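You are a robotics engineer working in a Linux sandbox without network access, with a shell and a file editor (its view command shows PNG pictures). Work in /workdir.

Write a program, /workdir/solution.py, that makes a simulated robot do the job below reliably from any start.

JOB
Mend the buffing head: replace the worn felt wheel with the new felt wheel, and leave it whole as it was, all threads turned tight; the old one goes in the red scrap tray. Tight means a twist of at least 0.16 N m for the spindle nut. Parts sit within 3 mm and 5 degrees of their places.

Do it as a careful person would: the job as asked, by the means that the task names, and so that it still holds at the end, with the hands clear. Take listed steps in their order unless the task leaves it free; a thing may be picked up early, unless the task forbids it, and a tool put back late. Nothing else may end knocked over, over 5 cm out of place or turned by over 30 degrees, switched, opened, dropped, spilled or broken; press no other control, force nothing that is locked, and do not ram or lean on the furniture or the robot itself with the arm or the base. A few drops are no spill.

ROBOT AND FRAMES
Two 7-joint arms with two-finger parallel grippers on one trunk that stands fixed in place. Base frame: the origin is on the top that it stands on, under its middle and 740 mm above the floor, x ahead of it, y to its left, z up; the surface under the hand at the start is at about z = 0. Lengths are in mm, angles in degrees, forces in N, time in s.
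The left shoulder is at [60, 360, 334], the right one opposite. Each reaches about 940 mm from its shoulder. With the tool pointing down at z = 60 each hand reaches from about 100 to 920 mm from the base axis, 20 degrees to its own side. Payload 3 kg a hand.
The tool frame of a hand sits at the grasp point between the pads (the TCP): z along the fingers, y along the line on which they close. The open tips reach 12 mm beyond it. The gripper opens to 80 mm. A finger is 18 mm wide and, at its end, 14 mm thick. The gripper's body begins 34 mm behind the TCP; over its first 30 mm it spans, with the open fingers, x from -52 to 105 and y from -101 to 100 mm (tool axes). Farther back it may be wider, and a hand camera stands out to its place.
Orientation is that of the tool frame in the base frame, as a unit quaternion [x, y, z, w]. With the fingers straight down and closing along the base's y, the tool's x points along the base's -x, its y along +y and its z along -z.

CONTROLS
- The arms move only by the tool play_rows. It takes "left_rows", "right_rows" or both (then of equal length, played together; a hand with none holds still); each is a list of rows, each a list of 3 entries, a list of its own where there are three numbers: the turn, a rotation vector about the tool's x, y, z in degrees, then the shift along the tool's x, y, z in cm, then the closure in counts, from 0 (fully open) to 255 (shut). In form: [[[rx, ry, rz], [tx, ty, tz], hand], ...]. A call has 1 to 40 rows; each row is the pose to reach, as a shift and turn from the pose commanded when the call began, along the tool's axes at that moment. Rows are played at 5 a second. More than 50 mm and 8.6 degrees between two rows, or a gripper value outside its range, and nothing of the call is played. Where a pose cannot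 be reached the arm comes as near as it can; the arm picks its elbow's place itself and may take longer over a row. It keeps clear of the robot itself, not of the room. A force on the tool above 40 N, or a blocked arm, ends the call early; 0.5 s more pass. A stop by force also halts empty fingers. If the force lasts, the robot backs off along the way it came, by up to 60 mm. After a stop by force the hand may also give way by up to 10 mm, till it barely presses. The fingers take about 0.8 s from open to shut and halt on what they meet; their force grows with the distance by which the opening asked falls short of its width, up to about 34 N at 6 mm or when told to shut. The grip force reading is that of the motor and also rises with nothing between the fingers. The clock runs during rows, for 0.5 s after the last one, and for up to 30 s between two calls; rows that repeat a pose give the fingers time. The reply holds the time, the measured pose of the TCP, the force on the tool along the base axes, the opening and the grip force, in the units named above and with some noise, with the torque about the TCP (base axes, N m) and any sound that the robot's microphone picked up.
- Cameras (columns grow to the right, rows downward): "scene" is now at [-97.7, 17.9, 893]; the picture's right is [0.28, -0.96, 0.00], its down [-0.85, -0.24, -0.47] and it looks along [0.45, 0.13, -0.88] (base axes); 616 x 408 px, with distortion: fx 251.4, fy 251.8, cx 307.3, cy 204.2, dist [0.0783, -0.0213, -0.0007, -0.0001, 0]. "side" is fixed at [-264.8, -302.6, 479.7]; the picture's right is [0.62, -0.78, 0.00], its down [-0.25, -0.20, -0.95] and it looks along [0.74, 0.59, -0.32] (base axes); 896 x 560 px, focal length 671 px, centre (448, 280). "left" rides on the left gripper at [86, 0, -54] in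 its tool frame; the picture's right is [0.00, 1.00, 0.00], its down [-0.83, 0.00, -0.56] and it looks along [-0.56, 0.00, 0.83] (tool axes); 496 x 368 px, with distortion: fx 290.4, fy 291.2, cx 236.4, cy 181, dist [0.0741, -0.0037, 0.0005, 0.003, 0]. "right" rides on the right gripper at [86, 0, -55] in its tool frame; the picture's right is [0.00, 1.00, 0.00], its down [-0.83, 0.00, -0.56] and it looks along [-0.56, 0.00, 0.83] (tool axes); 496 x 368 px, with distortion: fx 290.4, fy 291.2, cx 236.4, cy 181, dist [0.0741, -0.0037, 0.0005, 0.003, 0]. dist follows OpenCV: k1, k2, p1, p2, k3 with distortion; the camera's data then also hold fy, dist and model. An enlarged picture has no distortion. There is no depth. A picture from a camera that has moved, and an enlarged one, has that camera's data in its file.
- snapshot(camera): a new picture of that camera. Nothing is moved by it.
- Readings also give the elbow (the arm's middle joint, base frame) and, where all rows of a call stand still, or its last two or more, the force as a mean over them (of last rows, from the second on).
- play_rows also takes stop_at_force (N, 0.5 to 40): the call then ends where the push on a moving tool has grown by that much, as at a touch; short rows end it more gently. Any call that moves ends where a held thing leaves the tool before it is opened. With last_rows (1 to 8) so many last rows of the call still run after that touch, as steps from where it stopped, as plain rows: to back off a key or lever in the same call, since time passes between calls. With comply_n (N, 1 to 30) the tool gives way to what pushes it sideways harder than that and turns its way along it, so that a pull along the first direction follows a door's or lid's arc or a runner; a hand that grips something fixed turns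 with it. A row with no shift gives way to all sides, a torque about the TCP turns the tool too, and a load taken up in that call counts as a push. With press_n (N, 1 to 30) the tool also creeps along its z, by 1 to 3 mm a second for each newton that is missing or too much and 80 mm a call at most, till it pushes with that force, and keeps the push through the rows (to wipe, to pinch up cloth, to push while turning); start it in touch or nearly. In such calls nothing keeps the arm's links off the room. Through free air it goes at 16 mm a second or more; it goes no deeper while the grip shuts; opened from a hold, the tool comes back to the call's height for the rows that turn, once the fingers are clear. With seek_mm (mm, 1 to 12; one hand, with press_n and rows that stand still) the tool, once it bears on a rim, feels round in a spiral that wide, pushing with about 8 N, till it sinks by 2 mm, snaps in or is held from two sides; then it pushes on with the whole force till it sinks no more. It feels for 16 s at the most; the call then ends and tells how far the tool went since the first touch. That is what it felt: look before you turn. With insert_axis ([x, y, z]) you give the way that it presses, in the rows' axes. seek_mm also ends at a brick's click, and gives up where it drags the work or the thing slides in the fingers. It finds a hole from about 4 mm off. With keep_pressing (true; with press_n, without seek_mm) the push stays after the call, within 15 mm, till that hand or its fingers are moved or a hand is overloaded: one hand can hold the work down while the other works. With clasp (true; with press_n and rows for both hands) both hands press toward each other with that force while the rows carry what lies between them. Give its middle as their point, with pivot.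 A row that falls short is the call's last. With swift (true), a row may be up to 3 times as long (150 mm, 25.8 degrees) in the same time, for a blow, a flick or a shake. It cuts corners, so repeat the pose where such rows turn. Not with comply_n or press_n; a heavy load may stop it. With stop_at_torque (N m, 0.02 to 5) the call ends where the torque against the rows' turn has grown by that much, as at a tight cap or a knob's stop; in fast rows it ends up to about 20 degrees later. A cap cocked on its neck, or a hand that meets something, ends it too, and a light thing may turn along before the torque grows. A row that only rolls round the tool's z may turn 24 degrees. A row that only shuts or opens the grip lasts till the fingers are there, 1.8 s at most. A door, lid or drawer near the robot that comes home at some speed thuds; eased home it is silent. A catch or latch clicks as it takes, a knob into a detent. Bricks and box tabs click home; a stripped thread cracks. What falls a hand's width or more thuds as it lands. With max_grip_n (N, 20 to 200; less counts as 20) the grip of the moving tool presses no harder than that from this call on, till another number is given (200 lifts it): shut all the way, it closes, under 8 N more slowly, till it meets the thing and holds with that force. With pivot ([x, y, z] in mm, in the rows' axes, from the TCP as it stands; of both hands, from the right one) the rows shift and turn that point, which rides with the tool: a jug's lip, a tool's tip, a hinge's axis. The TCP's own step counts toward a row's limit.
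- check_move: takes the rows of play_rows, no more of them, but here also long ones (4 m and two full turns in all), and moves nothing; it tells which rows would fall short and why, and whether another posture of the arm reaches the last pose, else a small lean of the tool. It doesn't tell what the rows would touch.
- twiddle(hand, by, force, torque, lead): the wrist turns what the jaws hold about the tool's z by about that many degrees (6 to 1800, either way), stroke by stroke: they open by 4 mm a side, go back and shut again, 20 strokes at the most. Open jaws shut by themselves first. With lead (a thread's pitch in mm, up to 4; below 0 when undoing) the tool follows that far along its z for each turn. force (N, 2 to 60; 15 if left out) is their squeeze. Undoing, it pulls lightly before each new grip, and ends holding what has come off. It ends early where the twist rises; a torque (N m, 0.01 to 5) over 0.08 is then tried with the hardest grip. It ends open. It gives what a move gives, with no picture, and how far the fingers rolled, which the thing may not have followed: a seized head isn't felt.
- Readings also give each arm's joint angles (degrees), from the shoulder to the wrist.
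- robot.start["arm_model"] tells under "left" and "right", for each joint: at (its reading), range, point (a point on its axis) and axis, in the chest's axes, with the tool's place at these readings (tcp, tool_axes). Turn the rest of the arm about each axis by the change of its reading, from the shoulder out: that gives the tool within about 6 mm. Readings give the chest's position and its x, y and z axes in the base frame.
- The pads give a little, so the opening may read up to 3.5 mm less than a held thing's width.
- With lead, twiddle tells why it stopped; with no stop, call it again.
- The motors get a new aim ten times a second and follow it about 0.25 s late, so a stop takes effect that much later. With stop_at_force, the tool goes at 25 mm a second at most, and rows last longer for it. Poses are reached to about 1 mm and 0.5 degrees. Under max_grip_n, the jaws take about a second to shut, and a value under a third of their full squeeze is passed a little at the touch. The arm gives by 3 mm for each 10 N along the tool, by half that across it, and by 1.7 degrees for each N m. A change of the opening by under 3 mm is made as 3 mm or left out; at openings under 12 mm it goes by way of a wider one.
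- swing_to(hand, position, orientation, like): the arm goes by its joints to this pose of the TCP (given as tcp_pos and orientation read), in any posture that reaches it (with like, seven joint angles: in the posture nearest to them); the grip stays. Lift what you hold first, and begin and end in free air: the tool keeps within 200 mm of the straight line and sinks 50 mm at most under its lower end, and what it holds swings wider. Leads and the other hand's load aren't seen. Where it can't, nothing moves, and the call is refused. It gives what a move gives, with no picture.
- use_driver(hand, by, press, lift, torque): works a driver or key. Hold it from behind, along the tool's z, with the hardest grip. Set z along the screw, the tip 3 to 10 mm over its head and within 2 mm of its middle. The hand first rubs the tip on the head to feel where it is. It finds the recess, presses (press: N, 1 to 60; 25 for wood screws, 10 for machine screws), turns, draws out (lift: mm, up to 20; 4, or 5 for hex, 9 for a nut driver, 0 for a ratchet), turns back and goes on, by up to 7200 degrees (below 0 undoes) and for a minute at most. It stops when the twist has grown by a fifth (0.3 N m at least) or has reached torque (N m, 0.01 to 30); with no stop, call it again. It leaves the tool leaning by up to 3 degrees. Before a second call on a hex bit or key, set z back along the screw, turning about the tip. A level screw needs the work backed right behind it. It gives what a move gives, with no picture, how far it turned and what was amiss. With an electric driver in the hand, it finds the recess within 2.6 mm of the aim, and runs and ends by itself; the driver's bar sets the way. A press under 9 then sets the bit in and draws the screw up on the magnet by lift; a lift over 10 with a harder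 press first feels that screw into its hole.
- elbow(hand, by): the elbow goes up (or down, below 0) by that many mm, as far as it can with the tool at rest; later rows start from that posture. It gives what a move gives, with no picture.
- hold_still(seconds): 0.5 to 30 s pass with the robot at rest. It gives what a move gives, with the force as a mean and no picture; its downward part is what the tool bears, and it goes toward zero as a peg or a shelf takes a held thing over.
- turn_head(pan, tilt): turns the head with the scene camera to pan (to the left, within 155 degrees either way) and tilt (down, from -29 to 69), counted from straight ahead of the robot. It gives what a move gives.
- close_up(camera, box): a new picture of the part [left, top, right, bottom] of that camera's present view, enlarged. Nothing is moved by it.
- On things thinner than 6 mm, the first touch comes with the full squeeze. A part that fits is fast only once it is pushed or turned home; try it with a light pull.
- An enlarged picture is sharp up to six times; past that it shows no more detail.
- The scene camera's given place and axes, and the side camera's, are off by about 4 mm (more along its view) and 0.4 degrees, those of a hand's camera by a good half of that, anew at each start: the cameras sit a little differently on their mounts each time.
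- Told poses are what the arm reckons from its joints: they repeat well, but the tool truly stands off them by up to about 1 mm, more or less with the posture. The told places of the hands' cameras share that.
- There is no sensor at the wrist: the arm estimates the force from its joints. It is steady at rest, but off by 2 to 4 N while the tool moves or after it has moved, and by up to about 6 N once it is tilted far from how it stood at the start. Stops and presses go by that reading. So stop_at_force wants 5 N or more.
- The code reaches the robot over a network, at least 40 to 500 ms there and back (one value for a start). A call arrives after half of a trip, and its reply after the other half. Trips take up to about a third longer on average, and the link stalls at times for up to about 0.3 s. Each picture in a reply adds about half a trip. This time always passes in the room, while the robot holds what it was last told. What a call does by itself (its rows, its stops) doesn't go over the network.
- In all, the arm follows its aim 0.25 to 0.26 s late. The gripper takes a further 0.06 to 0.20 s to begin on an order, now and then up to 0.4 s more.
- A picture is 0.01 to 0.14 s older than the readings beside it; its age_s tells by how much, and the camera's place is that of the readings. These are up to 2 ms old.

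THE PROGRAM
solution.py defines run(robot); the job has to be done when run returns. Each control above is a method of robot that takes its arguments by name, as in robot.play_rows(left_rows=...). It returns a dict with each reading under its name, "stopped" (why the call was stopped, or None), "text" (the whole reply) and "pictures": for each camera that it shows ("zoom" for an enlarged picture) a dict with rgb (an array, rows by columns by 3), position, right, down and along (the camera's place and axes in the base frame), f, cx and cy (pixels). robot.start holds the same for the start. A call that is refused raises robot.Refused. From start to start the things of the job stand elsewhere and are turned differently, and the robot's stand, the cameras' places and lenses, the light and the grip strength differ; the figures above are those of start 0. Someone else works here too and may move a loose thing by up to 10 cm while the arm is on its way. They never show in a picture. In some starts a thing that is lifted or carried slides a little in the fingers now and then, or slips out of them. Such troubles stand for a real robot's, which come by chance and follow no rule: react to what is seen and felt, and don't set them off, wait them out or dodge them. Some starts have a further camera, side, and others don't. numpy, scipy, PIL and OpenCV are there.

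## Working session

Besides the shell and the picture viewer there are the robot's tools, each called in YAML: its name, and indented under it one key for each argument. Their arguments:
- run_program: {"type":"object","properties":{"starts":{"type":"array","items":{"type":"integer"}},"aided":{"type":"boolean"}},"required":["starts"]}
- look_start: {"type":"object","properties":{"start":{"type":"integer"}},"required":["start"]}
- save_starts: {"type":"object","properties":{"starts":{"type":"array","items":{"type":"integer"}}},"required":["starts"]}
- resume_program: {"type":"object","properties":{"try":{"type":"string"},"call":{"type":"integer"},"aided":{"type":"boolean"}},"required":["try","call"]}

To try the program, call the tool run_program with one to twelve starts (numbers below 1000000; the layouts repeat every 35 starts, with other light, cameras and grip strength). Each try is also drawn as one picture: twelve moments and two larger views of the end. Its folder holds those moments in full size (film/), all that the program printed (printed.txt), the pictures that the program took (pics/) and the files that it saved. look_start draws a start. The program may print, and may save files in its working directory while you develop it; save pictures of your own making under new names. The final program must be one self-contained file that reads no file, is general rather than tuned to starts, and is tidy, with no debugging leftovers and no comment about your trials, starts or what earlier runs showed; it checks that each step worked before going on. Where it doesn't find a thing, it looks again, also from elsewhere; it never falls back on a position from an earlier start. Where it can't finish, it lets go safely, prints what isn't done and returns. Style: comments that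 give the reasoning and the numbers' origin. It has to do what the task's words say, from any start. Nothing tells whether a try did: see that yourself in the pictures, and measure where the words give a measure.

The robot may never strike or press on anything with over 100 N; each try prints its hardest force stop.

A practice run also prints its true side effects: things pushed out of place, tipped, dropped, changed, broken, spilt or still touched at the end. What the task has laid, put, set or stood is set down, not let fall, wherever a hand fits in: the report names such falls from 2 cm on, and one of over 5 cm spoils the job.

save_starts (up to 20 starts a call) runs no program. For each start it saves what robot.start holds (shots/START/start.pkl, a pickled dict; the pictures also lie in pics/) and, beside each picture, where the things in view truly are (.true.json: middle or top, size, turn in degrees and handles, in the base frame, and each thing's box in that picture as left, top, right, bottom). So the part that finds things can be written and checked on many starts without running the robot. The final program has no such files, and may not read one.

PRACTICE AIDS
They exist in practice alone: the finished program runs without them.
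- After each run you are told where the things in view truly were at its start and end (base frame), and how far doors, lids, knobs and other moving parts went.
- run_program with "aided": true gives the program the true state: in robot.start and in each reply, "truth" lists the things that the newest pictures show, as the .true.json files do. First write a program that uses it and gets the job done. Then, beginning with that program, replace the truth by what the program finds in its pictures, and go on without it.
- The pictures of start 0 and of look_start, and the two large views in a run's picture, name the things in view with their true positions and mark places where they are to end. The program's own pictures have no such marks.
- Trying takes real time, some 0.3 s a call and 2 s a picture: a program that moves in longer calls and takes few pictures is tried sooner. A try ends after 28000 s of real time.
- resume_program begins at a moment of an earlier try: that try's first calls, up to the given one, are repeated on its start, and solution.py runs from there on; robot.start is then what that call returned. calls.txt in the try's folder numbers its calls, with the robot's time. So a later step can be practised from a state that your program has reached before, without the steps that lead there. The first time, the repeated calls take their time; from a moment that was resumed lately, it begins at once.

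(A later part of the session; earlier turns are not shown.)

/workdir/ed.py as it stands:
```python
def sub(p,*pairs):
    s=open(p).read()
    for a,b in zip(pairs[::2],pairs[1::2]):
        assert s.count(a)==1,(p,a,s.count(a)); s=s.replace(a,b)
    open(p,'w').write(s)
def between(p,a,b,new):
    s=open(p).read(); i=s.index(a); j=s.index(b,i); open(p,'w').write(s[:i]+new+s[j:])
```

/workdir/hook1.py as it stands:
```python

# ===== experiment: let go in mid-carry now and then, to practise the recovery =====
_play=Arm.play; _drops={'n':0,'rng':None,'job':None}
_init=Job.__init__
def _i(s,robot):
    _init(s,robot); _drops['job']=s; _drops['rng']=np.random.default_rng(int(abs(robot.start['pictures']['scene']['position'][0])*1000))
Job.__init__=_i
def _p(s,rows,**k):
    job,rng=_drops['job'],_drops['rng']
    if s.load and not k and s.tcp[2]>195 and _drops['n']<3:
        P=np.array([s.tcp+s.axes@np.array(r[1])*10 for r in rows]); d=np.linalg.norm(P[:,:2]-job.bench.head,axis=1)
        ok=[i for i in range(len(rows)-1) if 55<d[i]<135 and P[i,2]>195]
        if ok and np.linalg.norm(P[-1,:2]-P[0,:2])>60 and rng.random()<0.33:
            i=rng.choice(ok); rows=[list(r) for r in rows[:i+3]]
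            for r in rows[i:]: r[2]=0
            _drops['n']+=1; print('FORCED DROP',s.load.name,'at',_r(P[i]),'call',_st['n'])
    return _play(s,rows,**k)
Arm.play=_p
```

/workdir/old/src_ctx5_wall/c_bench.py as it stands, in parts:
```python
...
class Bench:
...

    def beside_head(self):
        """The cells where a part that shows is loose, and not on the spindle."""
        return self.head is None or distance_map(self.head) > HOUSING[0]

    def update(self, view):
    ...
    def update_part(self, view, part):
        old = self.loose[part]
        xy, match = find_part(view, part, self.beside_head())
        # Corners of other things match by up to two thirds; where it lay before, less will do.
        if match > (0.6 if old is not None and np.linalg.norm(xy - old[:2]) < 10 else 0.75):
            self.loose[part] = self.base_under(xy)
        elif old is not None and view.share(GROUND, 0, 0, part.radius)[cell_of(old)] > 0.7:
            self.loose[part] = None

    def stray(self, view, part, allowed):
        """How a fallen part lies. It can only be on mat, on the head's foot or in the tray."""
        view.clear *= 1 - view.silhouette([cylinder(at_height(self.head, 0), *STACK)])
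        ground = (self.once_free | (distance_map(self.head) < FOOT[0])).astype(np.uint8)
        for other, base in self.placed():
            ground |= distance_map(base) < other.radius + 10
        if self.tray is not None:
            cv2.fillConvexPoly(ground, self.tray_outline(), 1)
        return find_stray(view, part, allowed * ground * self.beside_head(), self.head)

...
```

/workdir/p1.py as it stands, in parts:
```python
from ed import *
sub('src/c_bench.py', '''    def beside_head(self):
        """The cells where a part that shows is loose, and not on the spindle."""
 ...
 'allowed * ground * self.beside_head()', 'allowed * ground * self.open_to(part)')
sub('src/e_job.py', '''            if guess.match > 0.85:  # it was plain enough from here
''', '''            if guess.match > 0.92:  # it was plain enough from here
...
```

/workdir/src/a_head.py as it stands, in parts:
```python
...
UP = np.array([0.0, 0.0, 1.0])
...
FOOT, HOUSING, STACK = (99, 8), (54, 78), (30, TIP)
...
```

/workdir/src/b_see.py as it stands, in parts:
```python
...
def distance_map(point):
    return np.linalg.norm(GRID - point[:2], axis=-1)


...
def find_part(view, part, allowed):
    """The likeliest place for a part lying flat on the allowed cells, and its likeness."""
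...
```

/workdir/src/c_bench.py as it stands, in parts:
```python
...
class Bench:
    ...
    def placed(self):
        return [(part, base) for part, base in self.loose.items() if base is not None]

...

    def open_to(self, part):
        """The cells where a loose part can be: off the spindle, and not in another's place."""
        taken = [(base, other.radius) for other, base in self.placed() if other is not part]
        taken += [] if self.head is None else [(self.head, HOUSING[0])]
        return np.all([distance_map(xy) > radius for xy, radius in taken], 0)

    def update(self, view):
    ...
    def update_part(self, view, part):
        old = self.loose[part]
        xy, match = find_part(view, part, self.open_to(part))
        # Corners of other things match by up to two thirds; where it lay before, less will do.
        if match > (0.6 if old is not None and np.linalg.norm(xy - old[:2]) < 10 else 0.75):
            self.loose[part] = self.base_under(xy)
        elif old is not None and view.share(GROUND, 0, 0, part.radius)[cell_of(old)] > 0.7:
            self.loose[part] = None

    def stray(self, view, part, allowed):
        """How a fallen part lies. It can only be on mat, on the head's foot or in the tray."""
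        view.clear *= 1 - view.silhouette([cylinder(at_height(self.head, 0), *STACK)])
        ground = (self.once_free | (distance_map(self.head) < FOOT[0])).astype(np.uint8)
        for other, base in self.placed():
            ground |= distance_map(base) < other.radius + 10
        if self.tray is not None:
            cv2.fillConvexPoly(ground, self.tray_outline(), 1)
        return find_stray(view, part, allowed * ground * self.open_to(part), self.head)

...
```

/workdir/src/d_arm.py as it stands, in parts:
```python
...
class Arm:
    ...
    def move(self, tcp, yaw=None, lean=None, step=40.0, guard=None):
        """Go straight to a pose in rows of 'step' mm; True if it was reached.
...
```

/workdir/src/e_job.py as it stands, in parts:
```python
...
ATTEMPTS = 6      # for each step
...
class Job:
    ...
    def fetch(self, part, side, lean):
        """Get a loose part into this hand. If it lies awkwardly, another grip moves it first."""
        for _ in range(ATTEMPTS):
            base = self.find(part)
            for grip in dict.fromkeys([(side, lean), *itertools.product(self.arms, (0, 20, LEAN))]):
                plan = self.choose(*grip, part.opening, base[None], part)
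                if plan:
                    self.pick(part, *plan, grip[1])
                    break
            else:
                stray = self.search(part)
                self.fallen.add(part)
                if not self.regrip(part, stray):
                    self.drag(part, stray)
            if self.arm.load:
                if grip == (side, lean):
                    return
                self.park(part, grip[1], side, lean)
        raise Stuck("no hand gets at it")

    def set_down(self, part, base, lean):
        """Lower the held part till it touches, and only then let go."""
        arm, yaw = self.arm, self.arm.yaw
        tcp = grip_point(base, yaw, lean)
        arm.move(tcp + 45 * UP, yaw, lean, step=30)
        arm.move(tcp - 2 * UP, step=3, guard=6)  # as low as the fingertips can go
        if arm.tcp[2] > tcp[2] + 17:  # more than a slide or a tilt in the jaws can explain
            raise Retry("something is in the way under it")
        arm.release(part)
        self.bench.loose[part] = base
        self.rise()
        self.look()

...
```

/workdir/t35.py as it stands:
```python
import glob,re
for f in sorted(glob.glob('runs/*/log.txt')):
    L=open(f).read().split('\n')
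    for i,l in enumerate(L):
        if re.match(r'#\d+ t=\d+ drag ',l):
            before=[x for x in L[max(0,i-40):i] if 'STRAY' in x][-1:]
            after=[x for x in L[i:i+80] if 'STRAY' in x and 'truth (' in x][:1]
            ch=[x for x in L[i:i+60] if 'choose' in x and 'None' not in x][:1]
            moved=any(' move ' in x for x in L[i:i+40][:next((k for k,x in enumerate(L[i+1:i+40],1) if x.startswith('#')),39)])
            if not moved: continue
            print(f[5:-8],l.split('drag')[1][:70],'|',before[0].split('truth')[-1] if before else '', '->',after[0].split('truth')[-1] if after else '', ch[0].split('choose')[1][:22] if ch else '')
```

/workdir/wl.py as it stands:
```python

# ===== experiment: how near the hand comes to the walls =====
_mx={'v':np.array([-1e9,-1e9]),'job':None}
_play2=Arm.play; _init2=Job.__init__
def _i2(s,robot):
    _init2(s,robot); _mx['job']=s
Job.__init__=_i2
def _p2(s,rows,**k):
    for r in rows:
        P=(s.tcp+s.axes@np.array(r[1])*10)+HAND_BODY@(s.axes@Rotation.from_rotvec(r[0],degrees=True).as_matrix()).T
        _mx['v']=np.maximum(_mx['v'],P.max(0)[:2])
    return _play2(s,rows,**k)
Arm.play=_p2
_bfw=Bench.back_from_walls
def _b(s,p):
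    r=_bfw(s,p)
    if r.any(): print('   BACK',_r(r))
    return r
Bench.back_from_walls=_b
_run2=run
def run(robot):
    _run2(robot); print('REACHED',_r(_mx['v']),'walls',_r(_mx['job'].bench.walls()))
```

```bash
cd /workdir && python - <<'E'
from ed import *
sub('src/c_bench.py', '''    def open_to(self, part):
        """The cells where a loose part can be: off the spindle, and not in another's place."""
        taken = [(base, other.radius) for other, base in self.placed() if other is not part]
        taken += [] if self.head is None else [(self.head, HOUSING[0])]
        return np.all([distance_map(xy) > radius for xy, radius in taken], 0)
''','''    def beside_head(self):
        """The cells where a part that shows is loose, and not on the spindle."""
        return self.head is None or distance_map(self.head) > HOUSING[0]
''',  'find_part(view, part, self.open_to(part))','find_part(view, part, self.beside_head())',
 'allowed * ground * self.open_to(part)','allowed * ground * self.beside_head()')
E
awk '/FORCED DROP worn/{f=1} f' runs/034_start71044/log.txt | grep -v ' look: ' | cut -c1-210 | head -230
```

```text
FORCED DROP worn felt wheel at [384.2, 284.5, 215.2] call 127
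worn felt wheel: it has left the jaws; trying again
#128 t=409 free_hand ['worn']
   #130   l move [400.3, 359.6, 215.4] -> err [0.1, 0.0, 0.0] yaw 0.0 lean 29.7 F [-0.4, -1.2, 1.5] w 76.0  
#131 t=411 take_off ['worn']
#131 t=411 search ['worn']
   #132 STRAY worn 0.95 at [401.1, 325.2, 10.0] axis [0.0, 0.0, 1.0] free True | truth ([400.0, 327.0, 10.0], 180)
#132 t=411 look_from ['left', [438.5, 327.0]]
   #133   l move [438.5, 327.0, 330.0] -> err [-0.3, -0.7, 0.7] yaw 0.0 lean 34.8 F [-0.2, 1.5, 0.7] w 76.0  [-2, -6, 6, 124, 2, 97, 3]
   #135 STRAY worn 1.02 at [400.2, 326.7, 10.0] axis [0.0, 0.0, 1.0] free True | truth ([400.0, 327.0, 10.0], 180)
#135 t=417 put_in_tray ['worn']
   #136 choose ['left', 28.0, 76] -> [[319.5, 387.0, 7.0], 5.98]
#136 t=417 fetch ['worn', 'left', 28.0]
   #136 choose ['left', 28.0, 76] -> None
   #136 choose ['left', 0, 76] -> None
   #136 choose ['left', 20, 76] -> None
   #136 choose ['left', 38.0, 76] -> None
   #136 choose ['right', 0, 76] -> None
   #136 choose ['right', 20, 76] -> None
   #136 choose ['right', 38.0, 76] -> None
#136 t=417 search ['worn']
   #137 STRAY worn 0.82 at [399.6, 326.0, 10.0] axis [0.0, 0.0, 1.0] free False | truth ([400.0, 327.0, 10.0], 180)
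#137 t=417 look_from ['left', [438.7, 326.3]]
   #138   l move [438.7, 326.3, 330.0] -> err [0.2, 0.7, -1.0] yaw 0.1 lean 35.5 F [-0.5, 0.2, 4.0] w 76.0  [-2, -6, 6, 124, 3, 97, 3]
   #140 STRAY worn 1.02 at [400.0, 326.2, 10.0] axis [0.0, 0.0, 1.0] free True | truth ([400.0, 327.0, 10.0], 180)
#140 t=424 regrip ['worn', [1.02, [400.0, 326.2, 10.0], [0.0, 0.0, 1.0], np.True_]]
   #140 choose ['left', 0, 76] -> None
   #140 choose ['right', 0, 76] -> None
   #140 choose ['left', 20, 76] -> None
   #140 choose ['right', 20, 76] -> None
   #140 choose ['left', 38.0, 76] -> None
   #140 choose ['right', 38.0, 76] -> None
   #140 choose ['left', -20.0, 76] -> None
   #140 choose ['right', -20.0, 76] -> None
#140 t=424 drag ['worn', [1.02, [400.0, 326.2, 10.0], [0.0, 0.0, 1.0], np.True_]]
   #140 choose ['left', 40, 0] -> None
   #140 choose ['right', 40, 0] -> None
   #140 choose ['right', -20.0, 0] -> None
   #140 choose ['left', 0, 0] -> None
   #140 choose ['right', 0, 0] -> None
   #140 choose ['left', 40, 0] -> None
   #140 choose ['right', 40, 0] -> None
   #140 choose ['left', -20.0, 0] -> None
   #140 choose ['right', -20.0, 0] -> None
   #140 choose ['left', 0, 0] -> None
   #140 choose ['right', 0, 0] -> None
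   #140 choose ['right', 20, 0] -> None
   #140 choose ['right', 40, 0] -> None
   #140 choose ['right', -20.0, 0] -> None
   #141 choose ['left', 0, 0] -> [[411.9, 314.3, 20.0], 22.62]
   #143   l move [411.9, 314.3, 215.0] -> err [0.4, -0.2, -0.8] yaw 22.4 lean 0.1 F [-1.0, 0.3, 2.7] w 0.0  [-3, -23, 11, 162, 7, 41, 25]
   #144   l move [411.9, 314.3, 94.0] -> err [1.0, 0.3, 0.3] yaw 22.5 lean -0.1 F [-1.6, 0.4, 1.1] w 0.0  
      #145 STOP stopped in row 18 (left hand): the force on the tool changed by as much as was asked; the commanded pose now lies on the row's line, as far along as t
   #145   l move [411.9, 314.3, 25.0] -> err [0.4, 0.6, 6.9] yaw 22.5 lean -0.1 F [-0.4, -0.2, 0.8] w 0.0 SHORT 
   #146   l move [412.3, 314.9, 29.9] -> err [0.0, 0.0, 2.0] yaw 22.5 lean -0.4 F [-2.0, 0.2, 7.2] w 0.0  [1, 15, 3, 161, -15, 3, 41]
      #147 STOP stopped in row 9 (left hand): the force on the tool changed by as much as was asked; the commanded pose now lies on the row's line, as far along as th
   #147   l move [392.3, 349.5, 31.9] -> err [9.9, -18.5, 0.0] yaw 22.4 lean -0.2 F [1.1, -1.8, 5.4] w 0.0 SHORT 
   #148   l move [402.2, 331.0, 215.0] -> err [0.2, 0.7, -2.2] yaw 22.4 lean -0.3 F [1.1, -2.1, 0.1] w 0.0  
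#149 t=457 search ['worn']
   #150 STRAY worn 0.80 at [392.9, 339.4, 10.0] axis [0.0, 0.0, 1.0] free True | truth ([393.0, 340.0, 10.0], 180)
#150 t=457 look_from ['left', [431.8, 337.8]]
   #151   l move [431.8, 337.8, 330.0] -> err [0.2, 0.6, -0.7] yaw 0.2 lean 35.2 F [1.0, -0.1, 1.3] w 79.5  [-8, -7, 10, 125, 2, 97, 1]
   #153 STRAY worn 0.99 at [392.7, 339.3, 10.0] axis [0.0, 0.0, 1.0] free True | truth ([393.0, 340.0, 10.0], 180)
   #153 choose ['left', 28.0, 76] -> None
   #153 choose ['left', 0, 76] -> None
   #153 choose ['left', 20, 76] -> None
   #153 choose ['left', 38.0, 76] -> None
   #153 choose ['right', 0, 76] -> None
   #153 choose ['right', 20, 76] -> None
   #153 choose ['right', 38.0, 76] -> None
#153 t=461 search ['worn']
   #154 STRAY worn 0.90 at [392.3, 339.8, 10.0] axis [0.0, 0.0, 1.0] free False | truth ([393.0, 340.0, 10.0], 180)
#154 t=461 look_from ['left', [431.0, 339.4]]
   #155   l move [431.0, 339.4, 330.0] -> err [0.2, -0.4, 0.6] yaw -0.2 lean 35.0 F [0.5, 0.3, 1.3] w 79.5  [-8, -8, 10, 126, 2, 97, 1]
   #157 STRAY worn 0.99 at [392.7, 339.3, 10.0] axis [0.0, 0.0, 1.0] free True | truth ([393.0, 340.0, 10.0], 180)
#157 t=468 regrip ['worn', [0.99, [392.7, 339.3, 10.0], [0.0, 0.0, 1.0], np.True_]]
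   #157 choose ['left', 0, 76] -> None
   #157 choose ['right', 0, 76] -> None
   #157 choose ['left', 20, 76] -> None
   #157 choose ['right', 20, 76] -> None
   #157 choose ['left', 38.0, 76] -> None
   #157 choose ['right', 38.0, 76] -> None
   #157 choose ['left', -20.0, 76] -> None
   #157 choose ['right', -20.0, 76] -> None
#157 t=468 drag ['worn', [0.99, [392.7, 339.3, 10.0], [0.0, 0.0, 1.0], np.True_]]
   #157 choose ['left', 40, 0] -> None
   #157 choose ['right', 40, 0] -> None
   #157 choose ['right', -20.0, 0] -> None
   #158 choose ['left', 0, 0] -> [[392.7, 339.3, 20.0], 26.45]
   #160   l move [392.7, 339.3, 215.0] -> err [-0.3, 0.4, -0.2] yaw 26.6 lean -0.2 F [2.3, 0.7, 0.4] w 0.0  [-9, -28, 15, 166, 10, 42, 23]
   #161   l move [392.7, 339.3, 94.0] -> err [0.4, -0.2, 0.3] yaw 26.6 lean -0.1 F [0.9, -0.7, 1.1] w 0.0  
      #162 STOP stopped in row 18 (left hand): the force on the tool changed by as much as was asked; the commanded pose now lies on the row's line, as far along as t
   #162   l move [392.7, 339.3, 25.0] -> err [0.5, 0.3, 6.9] yaw 26.6 lean -0.1 F [0.2, 1.7, 3.1] w 0.0 SHORT 
   #163   l move [393.2, 339.6, 29.9] -> err [0.0, 0.0, 2.0] yaw 26.6 lean -0.1 F [-0.9, 2.0, 8.8] w 0.0  [-3, 14, 2, 164, -19, 1, 44]
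   #164   l move [393.2, 379.6, 31.9] -> err [0.4, -0.8, -0.1] yaw 26.5 lean -0.1 F [-0.5, -3.3, 8.8] w 0.0  
   #165   l move [393.6, 378.8, 215.0] -> err [-1.4, 0.6, -1.5] yaw 26.5 lean -0.1 F [1.3, 0.0, 1.6] w 0.0  
#166 t=493 search ['worn']
   #167 STRAY worn 0.83 at [391.0, 376.3, 22.7] axis [0.5, 0.0, 0.9] free True | truth 
#167 t=493 look_from ['left', [430.8, 377.2]]
   #168   l move [430.8, 377.2, 330.0] -> err [0.1, -0.2, -0.1] yaw 0.0 lean 34.8 F [-1.3, -0.9, 0.7] w 80.0  [-15, -8, 13, 126, 0, 97, -3]
   #170 STRAY worn 0.96 at [394.2, 377.4, 10.0] axis [0.0, 0.0, 1.0] free False | truth 
#170 t=497 regrip ['worn', [0.96, [394.2, 377.4, 10.0], [0.0, 0.0, 1.0], np.False_]]
   #170 choose ['left', 0, 76] -> None
   #170 choose ['right', 0, 76] -> None
   #170 choose ['left', 20, 76] -> None
   #170 choose ['right', 20, 76] -> None
   #170 choose ['left', 38.0, 76] -> None
   #170 choose ['right', 38.0, 76] -> None
   #170 choose ['left', -20.0, 76] -> None
   #170 choose ['right', -20.0, 76] -> None
#170 t=497 drag ['worn', [0.96, [394.2, 377.4, 10.0], [0.0, 0.0, 1.0], np.False_]]
   #171   l move [390.1, 489.9, 400.0] -> err [-0.2, 0.1, -0.4] yaw 0.0 lean 0.1 F [0.5, -1.0, 1.3] w 80.0  [-22, -37, 0, 143, 0, 74, -22]
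   #172 choose ['right', 40, 0] -> [[394.2, 377.4, 20.0], 185.62]
   #174   r move [392.1, 377.2, 215.0] -> err [-0.5, 0.3, 0.1] yaw 185.7 lean 40.0 F [0.4, 0.3, 0.9] w 0.0  [56, 52, 26, 67, -67, 63, -83]
   #175   r move [392.1, 377.2, 97.0] -> err [0.5, 0.5, 0.7] yaw 185.7 lean 40.2 F [-0.5, -0.4, -1.2] w 0.0  
      #176 STOP stopped in row 18 (right hand): the force on the tool changed by as much as was asked; the commanded pose now lies on the row's line, as far along as 
   #176   r move [392.1, 377.2, 28.0] -> err [-0.0, -0.1, 7.0] yaw 185.6 lean 40.1 F [-0.8, -0.1, 0.9] w 0.0 SHORT 
   #177   r move [392.1, 377.1, 33.0] -> err [0.0, 0.0, 2.0] yaw 185.7 lean 40.2 F [-1.1, -1.5, 3.7] w 0.0  [60, 70, 19, 59, -72, 54, -75]
      #178 TEXT right hand out of reach, approached as far as the arm can: row 14 (row 14: the arm is stretched; short by 3.0 mm and 0.0 degrees)
   #178   r move [392.1, 417.1, 35.0] -> err [0.2, -3.2, 0.0] yaw 185.6 lean 40.2 F [0.9, -3.0, 4.7] w 0.0  
   #179   r move [392.3, 413.9, 215.0] -> err [0.9, -0.7, -2.2] yaw 185.6 lean 40.0 F [1.2, -0.6, 0.7] w 0.0  
#180 t=527 search ['worn']
   #181 STRAY worn 0.97 at [392.9, 412.6, 10.0] axis [0.0, 0.0, 1.0] free True | truth ([393.0, 413.0, 10.0], 180)
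#181 t=527 look_from ['left', [433.3, 413.3]]
   #182   r move [389.9, -490.1, 400.0] -> err [0.5, 1.0, -0.5] yaw -0.0 lean 0.2 F [0.1, 0.3, 0.2] w 80.0  [1, -39, -18, 143, -12, 75, -10]
   #183   l move [433.3, 413.3, 330.0] -> err [0.4, -0.3, -0.3] yaw -0.3 lean 35.0 F [-0.2, -0.3, 3.0] w 80.0  [-18, -7, 12, 125, -3, 97, -6]
   #185 STRAY worn 0.98 at [393.9, 413.0, 10.0] axis [0.0, 0.0, 1.0] free True | truth ([393.0, 413.0, 10.0], 180)
   #185 choose ['left', 28.0, 76] -> None
   #185 choose ['left', 0, 76] -> None
   #185 choose ['left', 20, 76] -> None
   #185 choose ['left', 38.0, 76] -> None
   #185 choose ['right', 0, 76] -> None
   #185 choose ['right', 20, 76] -> None
   #185 choose ['right', 38.0, 76] -> None
#185 t=538 search ['worn']
   #186 STRAY worn 0.85 at [391.9, 412.0, 10.0] axis [0.0, 0.0, 1.0] free False | truth ([393.0, 413.0, 10.0], 180)
#186 t=538 look_from ['left', [431.8, 412.2]]
   #187   l move [431.8, 412.2, 330.0] -> err [-0.2, -0.1, -0.5] yaw 0.3 lean 35.2 F [1.2, 1.2, 2.4] w 80.0  [-18, -7, 12, 125, -2, 97, -6]
   #189 STRAY worn 0.97 at [394.0, 413.1, 10.0] axis [0.0, 0.0, 1.0] free False | truth ([393.0, 413.0, 10.0], 180)
#189 t=545 regrip ['worn', [0.97, [394.0, 413.1, 10.0], [0.0, 0.0, 1.0], np.False_]]
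   #189 choose ['left', 0, 76] -> None
   #189 choose ['right', 0, 76] -> None
   #189 choose ['left', 20, 76] -> None
   #189 choose ['right', 20, 76] -> None
   #189 choose ['left', 38.0, 76] -> None
   #189 choose ['right', 38.0, 76] -> None
   #189 choose ['left', -20.0, 76] -> None
   #189 choose ['right', -20.0, 76] -> None
#189 t=545 drag ['worn', [0.97, [394.0, 413.1, 10.0], [0.0, 0.0, 1.0], np.False_]]
   #189 choose ['left', 20, 0] -> None
   #189 choose ['left', 40, 0] -> None
   #190   l move [390.1, 489.9, 400.0] -> err [-0.3, 1.2, 0.2] yaw -0.1 lean -0.2 F [-0.1, 0.2, 0.0] w 80.0  [-21, -37, 0, 143, 0, 74, -22]
   #191 choose ['right', 40, 0] -> [[394.0, 396.3, 20.0], 201.17]
   #193   r move [392.0, 395.5, 215.0] -> err [-0.2, 0.1, 2.4] yaw 200.9 lean 39.9 F [-1.0, -0.3, -0.1] w 0.0  [58, 49, 18, 71, -62, 48, -95]
   #194   r move [392.0, 395.5, 97.0] -> err [0.6, -0.1, 0.1] yaw 201.3 lean 39.9 F [-0.2, 0.0, -1.6] w 0.0  
      #195 STOP stopped in row 18 (right hand): the force on the tool changed by as much as was asked; the commanded pose now lies on the row's line, as far along as 
   #195   r move [392.0, 395.5, 28.0] -> err [0.9, 0.6, 7.2] yaw 201.3 lean 39.9 F [-0.5, -1.1, 0.7] w 0.0 SHORT 
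   #196   r move [392.9, 396.1, 33.2] -> err [-0.2, -0.2, 2.0] yaw 201.3 lean 40.0 F [2.4, 0.7, 3.1] w 0.0  [62, 68, 11, 61, -69, 39, -86]
      #197 STOP stopped in row 2 (right hand): the force on the tool changed by as much as was asked; the commanded pose now lies on the row's line, as far along as t
   #197   r move [392.7, 435.9, 35.2] -> err [-0.8, -39.0, -0.2] yaw 201.3 lean 39.9 F [-1.9, 0.9, 3.4] w 0.0 SHORT 
   #198   r move [391.9, 396.9, 215.0] -> err [-0.2, 0.4, -2.2] yaw 201.4 lean 40.1 F [0.3, 0.8, -0.3] w 0.0  
#199 t=576 search ['worn']
   #200 STRAY worn 0.94 at [392.3, 416.1, 10.0] axis [0.0, 0.0, 1.0] free False | truth 
#200 t=576 look_from ['left', [432.7, 415.3]]
   #201   r move [389.9, -490.1, 400.0] -> err [-2.3, -1.0, -1.4] yaw -0.1 lean 0.2 F [-0.2, 0.3, 0.8] w 80.0  [1, -40, -18, 143, -12, 75, -10]
   #202   l move [432.7, 415.3, 330.0] -> err [0.4, 0.2, -0.2] yaw -0.2 lean 35.0 F [-0.5, 0.2, 2.5] w 80.0  [-17, -7, 11, 125, -3, 97, -6]
   #204 STRAY worn 0.98 at [393.9, 415.0, 10.0] axis [0.0, 0.0, 1.0] free True | truth 
   #204 choose ['left', 28.0, 76] -> None
   #204 choose ['left', 0, 76] -> None
   #204 choose ['left', 20, 76] -> None
   #204 choose ['left', 38.0, 76] -> None
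   #204 choose ['right', 0, 76] -> None
   #204 choose ['right', 20, 76] -> None
   #204 choose ['right', 38.0, 76] -> None
#204 t=587 search ['worn']
   #205 STRAY worn 0.83 at [391.9, 414.0, 10.0] axis [0.0, 0.0, 1.0] free False | truth 
#205 t=587 look_from ['left', [431.8, 414.2]]
   #206   l move [431.8, 414.2, 330.0] -> err [-0.4, -0.1, -0.3] yaw 0.1 lean 34.9 F [0.1, 2.9, 2.0] w 80.0  [-18, -7, 11, 125, -2, 97, -7]
   #208 STRAY worn 0.98 at [394.0, 415.0, 10.0] axis [0.0, 0.0, 1.0] free True | truth 
#208 t=594 regrip ['worn', [0.98, [394.0, 415.0, 10.0], [0.0, 0.0, 1.0], np.True_]]
   #208 choose ['left', 0, 76] -> None
   #208 choose ['right', 0, 76] -> None
   #208 choose ['left', 20, 76] -> None
   #208 choose ['right', 20, 76] -> None
   #208 choose ['left', 38.0, 76] -> None
   #208 choose ['right', 38.0, 76] -> None
   #208 choose ['left', -20.0, 76] -> None
   #208 choose ['right', -20.0, 76] -> None
#208 t=594 drag ['worn', [0.98, [394.0, 415.0, 10.0], [0.0, 0.0, 1.0], np.True_]]
   #208 choose ['left', 20, 0] -> None
   #208 choose ['left', 40, 0] -> None
   #209   l move [390.1, 489.9, 400.0] -> err [-0.3, -0.1, 0.2] yaw 0.1 lean 0.2 F [0.0, 1.4, -0.2] w 80.0  [-21, -37, -1, 143, 0, 74, -21]
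   #210 choose ['right', 40, 0] -> [[394.0, 398.2, 20.0], 201.23]
   #212   r move [392.0, 397.5, 215.0] -> err [0.2, 0.1, 1.8] yaw 201.0 lean 39.9 F [-0.7, -0.6, -0.1] w 0.0  [59, 50, 18, 70, -61, 48, -96]
   #213   r move [392.0, 397.5, 97.0] -> err [0.3, 1.0, 0.4] yaw 201.0 lean 39.9 F [0.2, 0.5, 0.7] w 0.0  
      #214 STOP stopped in row 18 (right hand): the force on the tool changed by as much as was asked; the commanded pose now lies on the row's line, as far along as 
   #214   r move [392.0, 397.5, 28.0] -> err [-0.1, 0.7, 7.2] yaw 201.0 lean 40.1 F [-0.5, -0.6, 0.4] w 0.0 SHORT 
   #215   r move [391.9, 398.2, 33.2] -> err [0.1, -0.3, 1.9] yaw 201.1 lean 40.0 F [-0.8, 0.0, 3.5] w 0.0  [63, 69, 11, 60, -68, 40, -86]
      #216 STOP stopped in row 9 (right hand): the force on the tool changed by as much as was asked; the commanded pose now lies on the row's line, as far along as t
   #216   r move [392.0, 437.9, 35.1] -> err [-0.3, -18.6, -0.1] yaw 201.0 lean 40.0 F [-0.8, 0.9, 1.4] w 0.0 SHORT 
   #217   r move [391.7, 419.3, 215.0] -> err [0.1, -0.5, -1.9] yaw 201.1 lean 40.0 F [0.2, 0.4, -1.7] w 0.0  
#218 t=625 search ['worn']
   #219 STRAY worn 0.90 at [394.6, 431.9, 10.0] axis [0.0, 0.0, 1.0] free False | truth 
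#219 t=625 look_from ['left', [435.0, 431.6]]
   #220   r move [389.9, -490.1, 400.0] -> err [3.3, 0.1, 1.6] yaw 0.3 lean -0.2 F [0.5, 0.6, -2.1] w 80.0  [1, -39, -18, 143, -12, 75, -11]
   #221   l move [435.0, 431.6, 330.0] -> err [-0.3, -0.3, 0.8] yaw -0.1 lean 35.0 F [-1.0, 1.1, 2.9] w 80.0  [-18, -6, 9, 124, -4, 97, -8]
   #223 STRAY worn 1.02 at [393.4, 430.4, 10.0] axis [0.0, 0.0, 1.0] free True | truth 
   #223 choose ['left', 28.0, 76] -> None
   #223 choose ['left', 0, 76] -> None
   #223 choose ['left', 20, 76] -> None
   #223 choose ['left', 38.0, 76] -> None
   #223 choose ['right', 0, 76] -> None
   #223 choose ['right', 20, 76] -> None
   #223 choose ['right', 38.0, 76] -> None
#223 t=636 search ['worn']
   #224 STRAY worn 0.83 at [393.7, 429.7, 10.0] axis [0.0, 0.0, 1.0] free False | truth 
#224 t=636 look_from ['left', [433.3, 430.2]]
   #225   l move [433.3, 430.2, 330.0] -> err [0.4, 0.5, -0.3] yaw -0.1 lean 35.2 F [-0.4, 0.4, 2.2] w 80.0  [-18, -6, 9, 124, -4, 97, -8]
   #227 STRAY worn 1.02 at [393.3, 430.3, 10.0] axis [0.0, 0.0, 1.0] free True | truth 
#227 t=644 regrip ['worn', [1.02, [393.3, 430.3, 10.0], [0.0, 0.0, 1.0], np.True_]]
   #227 choose ['left', 0, 76] -> None
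   #227 choose ['right', 0, 76] -> None
   #227 choose ['left', 20, 76] -> None
   #227 choose ['right', 20, 76] -> None
   #227 choose ['left', 38.0, 76] -> None
   #227 choose ['right', 38.0, 76] -> None
   #227 choose ['left', -20.0, 76] -> None
   #227 choose ['right', -20.0, 76] -> None
#227 t=644 drag ['worn', [1.02, [393.3, 430.3, 10.0], [0.0, 0.0, 1.0], np.True_]]
   #227 choose ['left', 20, 0] -> None
```

```bash
cd /workdir && awk '/FORCED DROP worn/{f=1} f' runs/034_start71044/log.txt | grep -v ' look: ' | cut -c1-250 | tail -n +231 | grep -v "> None" | head -90
```

```text
   #228 choose ['left', 40, 0] -> [[393.3, 447.1, 20.0], 104.67]
   #230   l move [392.7, 449.2, 215.0] -> err [-1.1, 0.5, 0.3] yaw 104.8 lean 39.8 F [1.3, 0.1, 0.6] w 0.0  [-30, -16, -2, 157, 44, 61, 44]
   #231   l move [392.7, 449.2, 97.0] -> err [0.6, -0.1, -0.8] yaw 104.7 lean 40.1 F [1.0, -0.4, 2.2] w 0.0  
      #232 STOP stopped in row 18 (left hand): the force on the tool changed by as much as was asked; the commanded pose now lies on the row's line, as far along as t
   #232   l move [392.7, 449.2, 28.0] -> err [0.8, 0.1, 6.8] yaw 104.9 lean 39.8 F [0.2, 1.5, 1.5] w 0.0 SHORT 
   #233   l move [393.5, 449.3, 32.8] -> err [0.0, 0.0, 1.9] yaw 104.8 lean 39.9 F [-0.6, 0.1, 7.9] w 0.0  [-26, 18, 0, 151, 66, 43, 15]
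   #234   l move [393.5, 489.3, 34.7] -> err [0.4, -1.1, 0.3] yaw 104.8 lean 40.1 F [0.3, -6.8, 7.4] w 0.0  
   #235   l move [393.9, 488.2, 215.0] -> err [0.2, 0.5, -2.6] yaw 105.0 lean 39.8 F [-0.1, -0.1, 0.6] w 0.0  
#236 t=669 search ['worn']
   #237 STRAY worn 0.92 at [394.1, 467.6, 10.0] axis [0.0, 0.0, 1.0] free False | truth ([394.0, 470.0, 10.0], 180)
#237 t=669 look_from ['left', [434.6, 468.0]]
   #238   l move [434.6, 468.0, 330.0] -> err [-0.3, 0.0, 0.5] yaw -0.2 lean 34.8 F [0.8, -0.6, 1.2] w 80.0  [-15, -5, 3, 123, -7, 96, -11]
   #240 STRAY worn 1.02 at [393.5, 469.6, 10.0] axis [0.0, 0.0, 1.0] free True | truth ([394.0, 470.0, 10.0], 180)
   #241 choose ['left', 0, 76] -> [[393.5, 469.6, 0.0], -161.79]
#241 t=676 pick ['worn', [393.5, 469.6, 0.0], -161.79, 0]
   #243   l move [393.5, 469.6, 215.0] -> err [-0.1, -0.7, -0.4] yaw -162.3 lean -0.3 F [0.8, -0.2, 0.5] w 76.0  [13, -28, -35, 162, -22, 44, -164]
   #245   l move [396.1, 471.3, 54.0] -> err [-0.6, 1.5, -0.3] yaw -161.5 lean 0.1 F [-0.3, 1.1, 1.3] w 76.0  
   #246 FIT worn dof2 from [396.1, 471.3, 20.0] -> [395.9, 470.0, 20.0] pitch 0.0 contrast 0.75 shows True | truth ([394.0, 470.0, 10.0], 180)
#246 t=689 grab ['worn', [395.9, 470.0, 0.0], -161.79, 0]
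   #247   l move [395.9, 470.0, 34.0] -> err [0.7, -0.8, 0.3] yaw -161.9 lean 0.3 F [1.2, 0.8, 3.8] w 76.0  
   #248   l move [395.9, 470.0, 14.0] -> err [0.1, 0.4, -0.1] yaw -162.1 lean -0.1 F [-1.3, -0.5, 2.0] w 76.0  
   #249 grip w 55.4 F [-1.2, -0.3, 2.0] tcp [396.0, 470.4, 14.0]
   #250   l move [396.0, 470.4, 215.0] -> err [-0.4, -0.1, 0.1] yaw -162.1 lean -0.2 F [0.3, 1.2, -0.1] w 55.1  
#250 t=697 park ['worn', 0, 'left', 28.0]
   #251 choose ['left', 0, 76] -> [[300.0, -60.0, 0.0], -60.26]
   #252   l move [300.0, -60.0, 215.0] -> err [3.0, -0.7, 1.4] yaw -59.9 lean -0.2 F [1.5, 0.9, 0.3] w 55.1  [13, -1, 47, 139, 2, 42, -1]
#253 t=704 set_down ['worn', [300.0, -60.0, 0.0], 0]
   #254   l move [300.0, -60.0, 59.0] -> err [0.0, -0.6, 0.0] yaw -60.0 lean -0.1 F [-2.0, -0.3, 1.2] w 55.1  
      #255 STOP stopped in row 16 (left hand): the force on the tool passed its limit at 40 N (the readings are from after the stop); the commanded pose is now the me
   #255   l move [300.0, -60.0, 12.0] -> err [1.0, 0.6, 2.5] yaw -59.9 lean 0.0 F [-1.0, 1.2, 1.7] w 55.1 SHORT 
   #257   l move [300.9, -59.4, 215.0] -> err [-1.5, -0.5, -0.2] yaw -59.9 lean -0.1 F [1.4, 0.0, 0.1] w 70.2  
Stopped at the worn felt wheel: no hand gets at it.
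Not done: scrap the worn felt wheel; fit the new felt wheel; fit the spacer collar; fit the cotton mop; fit the clamping flange; fit the spindle nut; check on the worn felt wheel.
   #259   l move [390.1, 489.9, 400.0] -> err [-0.6, 0.3, 0.3] yaw -0.1 lean -0.2 F [1.6, 0.3, 1.3] w 70.2  [-20, -37, -1, 144, 0, 74, -21]
END t=720 calls=259
REACHED [685.7, 701.6] walls [725.0, 723.0]
```

View /workdir/runs/034_start71044/film.png

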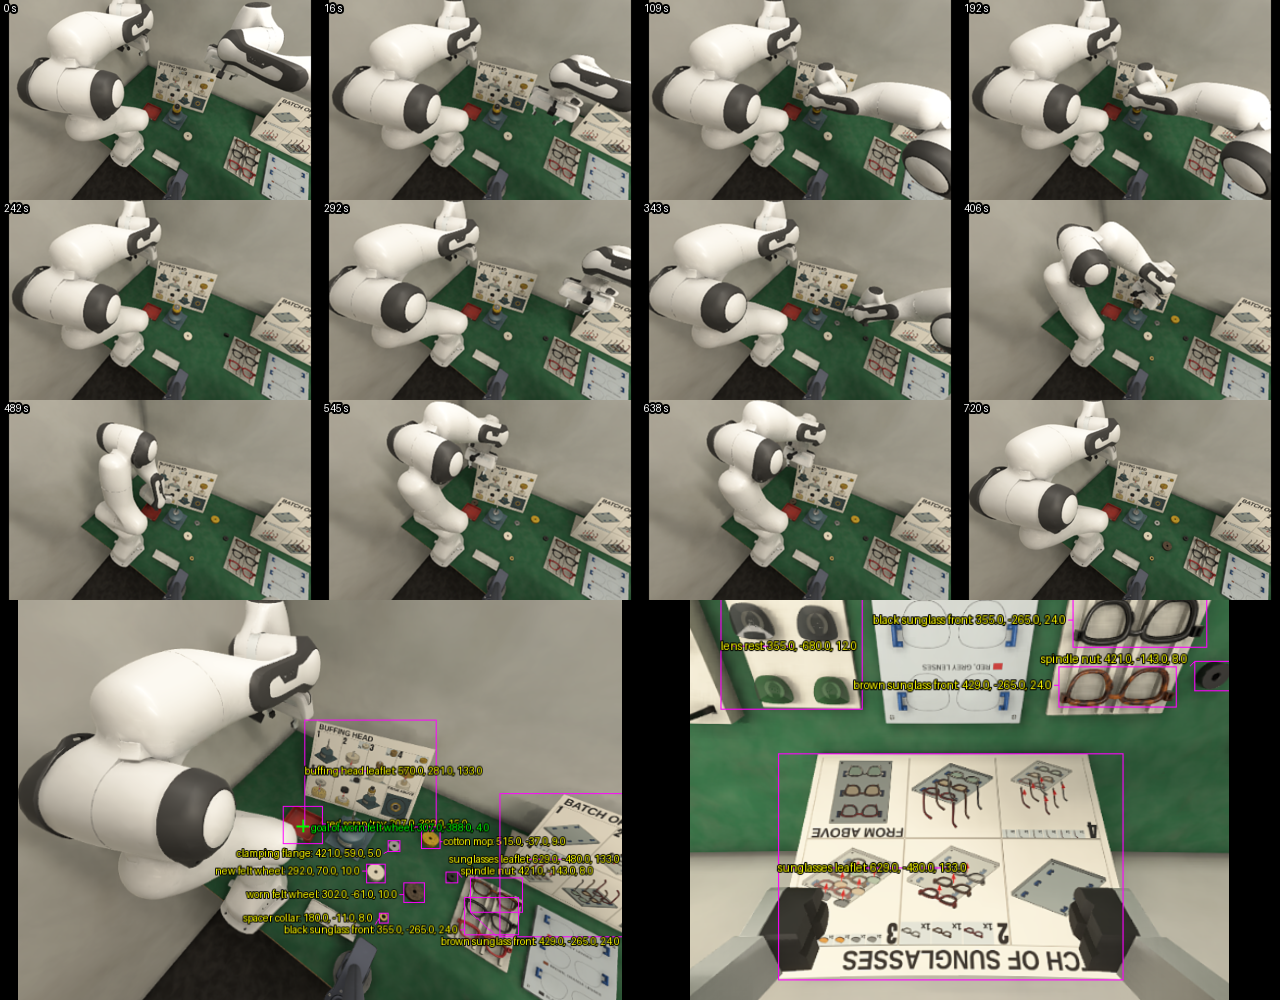

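```bash
cd /workdir && python - <<'E'
from ed import *
sub('src/e_job.py', '''another grip moves it first."""
        for _ in range(ATTEMPTS):
''','''another grip moves it first."""
        for _ in range(2 * ATTEMPTS):  # a way out of a corner can take half a dozen drags
''','arm.move(tcp - 2 * UP, step=3, guard=6)','arm.move(tcp - 2 * UP, step=2, guard=6)')
E
./mk.sh dev.py hook1.py wl.py; python t35.py | grep '^034' | cut -c1-220
```

```text
034_start70192  ['flange', [0.88, [235.9, 147.6, 4.8], [0.0, 0.0, 1.0], np.False_]] |  ([235.0, 147.0, 5.0], 180) ->  ([231.0, 140.0, 5.0], 180)  ['left', 20, 0] -> [[
034_start70298  ['flange', [0.89, [352.6, 117.0, 4.8], [0.0, 0.0, 1.0], np.False_]] |  ([355.0, 118.0, 13.0], 25) ->  ([356.0, 115.0, 5.0], 0)  ['left', 20, 0] -> [[
034_start71033  ['collar', [1.0, [424.0, 308.0, 12.0], [0.0, 1.0, 0.0], np.True_]] |  ([424.0, 306.0, 12.0], 90) ->  ([428.0, 290.0, 12.0], 90)  ['left', 20, 0] -> [[
034_start71033  ['collar', [0.91, [427.0, 291.0, 12.0], [-0.3, 1.0, 0.0], np.False_]] |  ([428.0, 290.0, 12.0], 90) ->  ([426.0, 325.0, 12.0], 90)  ['left', 20, 0] -> [[
034_start71033  ['collar', [0.98, [425.0, 326.0, 12.0], [0.0, 1.0, 0.0], np.True_]] |  ([426.0, 325.0, 12.0], 90) ->  ([421.0, 359.0, 12.0], 90)  ['left', 20, 0] -> [[
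034_start71033  ['collar', [0.99, [418.0, 362.0, 12.0], [0.0, 1.0, 0.0], np.True_]] |  ([420.0, 360.0, 12.0], 90) ->  ([422.0, 397.0, 12.0], 90)  ['left', 20, 0] -> [[
034_start71033  ['collar', [0.89, [420.7, 400.7, 12.0], [0.5, 0.9, 0.0], np.True_]] |  ([422.0, 399.0, 12.0], 90) ->  ([438.0, 429.0, 12.0], 90)  ['left', 0, 0] -> [[4
034_start71033  ['collar', [0.89, [436.0, 430.0, 12.0], [0.5, 0.9, 0.0], np.True_]] |  ([438.0, 429.0, 12.0], 90) ->  ([452.0, 459.0, 12.0], 90)  ['left', 0, 0] -> [[4
034_start71033  ['collar', [0.96, [451.0, 462.0, 12.0], [0.5, 0.9, 0.0], np.True_]] |  ([452.0, 459.0, 12.0], 90) ->  ([470.0, 488.0, 12.0], 90)  ['left', 0, 0] -> [[4
034_start71044  ['nut', [1.0, [442.8, -138.4, 15.8], [1.0, 0.0, 0.0], np.True_]] |  ([442.0, -139.0, 16.0], 90) ->  ([421.0, -143.0, 8.0], 180)  ['left', 20, 0] -> [[
034_start71044  ['worn', [1.02, [400.0, 326.2, 10.0], [0.0, 0.0, 1.0], np.True_]] |  ([400.0, 327.0, 10.0], 180) ->  ([393.0, 340.0, 10.0], 180)  ['left', 0, 0] -> [[4
034_start71044  ['worn', [0.99, [392.7, 339.3, 10.0], [0.0, 0.0, 1.0], np.True_]] |  ([393.0, 340.0, 10.0], 180) ->  ([393.0, 413.0, 10.0], 180)  ['left', 0, 0] -> [[3
034_start71044  ['worn', [0.96, [394.2, 377.4, 10.0], [0.0, 0.0, 1.0], np.False_]] |   ->  ([393.0, 413.0, 10.0], 180)  ['right', 40, 0] -> [
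034_start71044  ['worn', [0.97, [394.0, 413.1, 10.0], [0.0, 0.0, 1.0], np.False_]] |  ([393.0, 413.0, 10.0], 180) ->   ['right', 40, 0] -> [
034_start71044  ['worn', [0.98, [394.0, 415.0, 10.0], [0.0, 0.0, 1.0], np.True_]] |   ->  ([394.0, 470.0, 10.0], 180)  ['right', 40, 0] -> [
034_start71044  ['worn', [1.02, [393.3, 430.3, 10.0], [0.0, 0.0, 1.0], np.True_]] |   ->  ([394.0, 470.0, 10.0], 180)  ['left', 40, 0] -> [[
```

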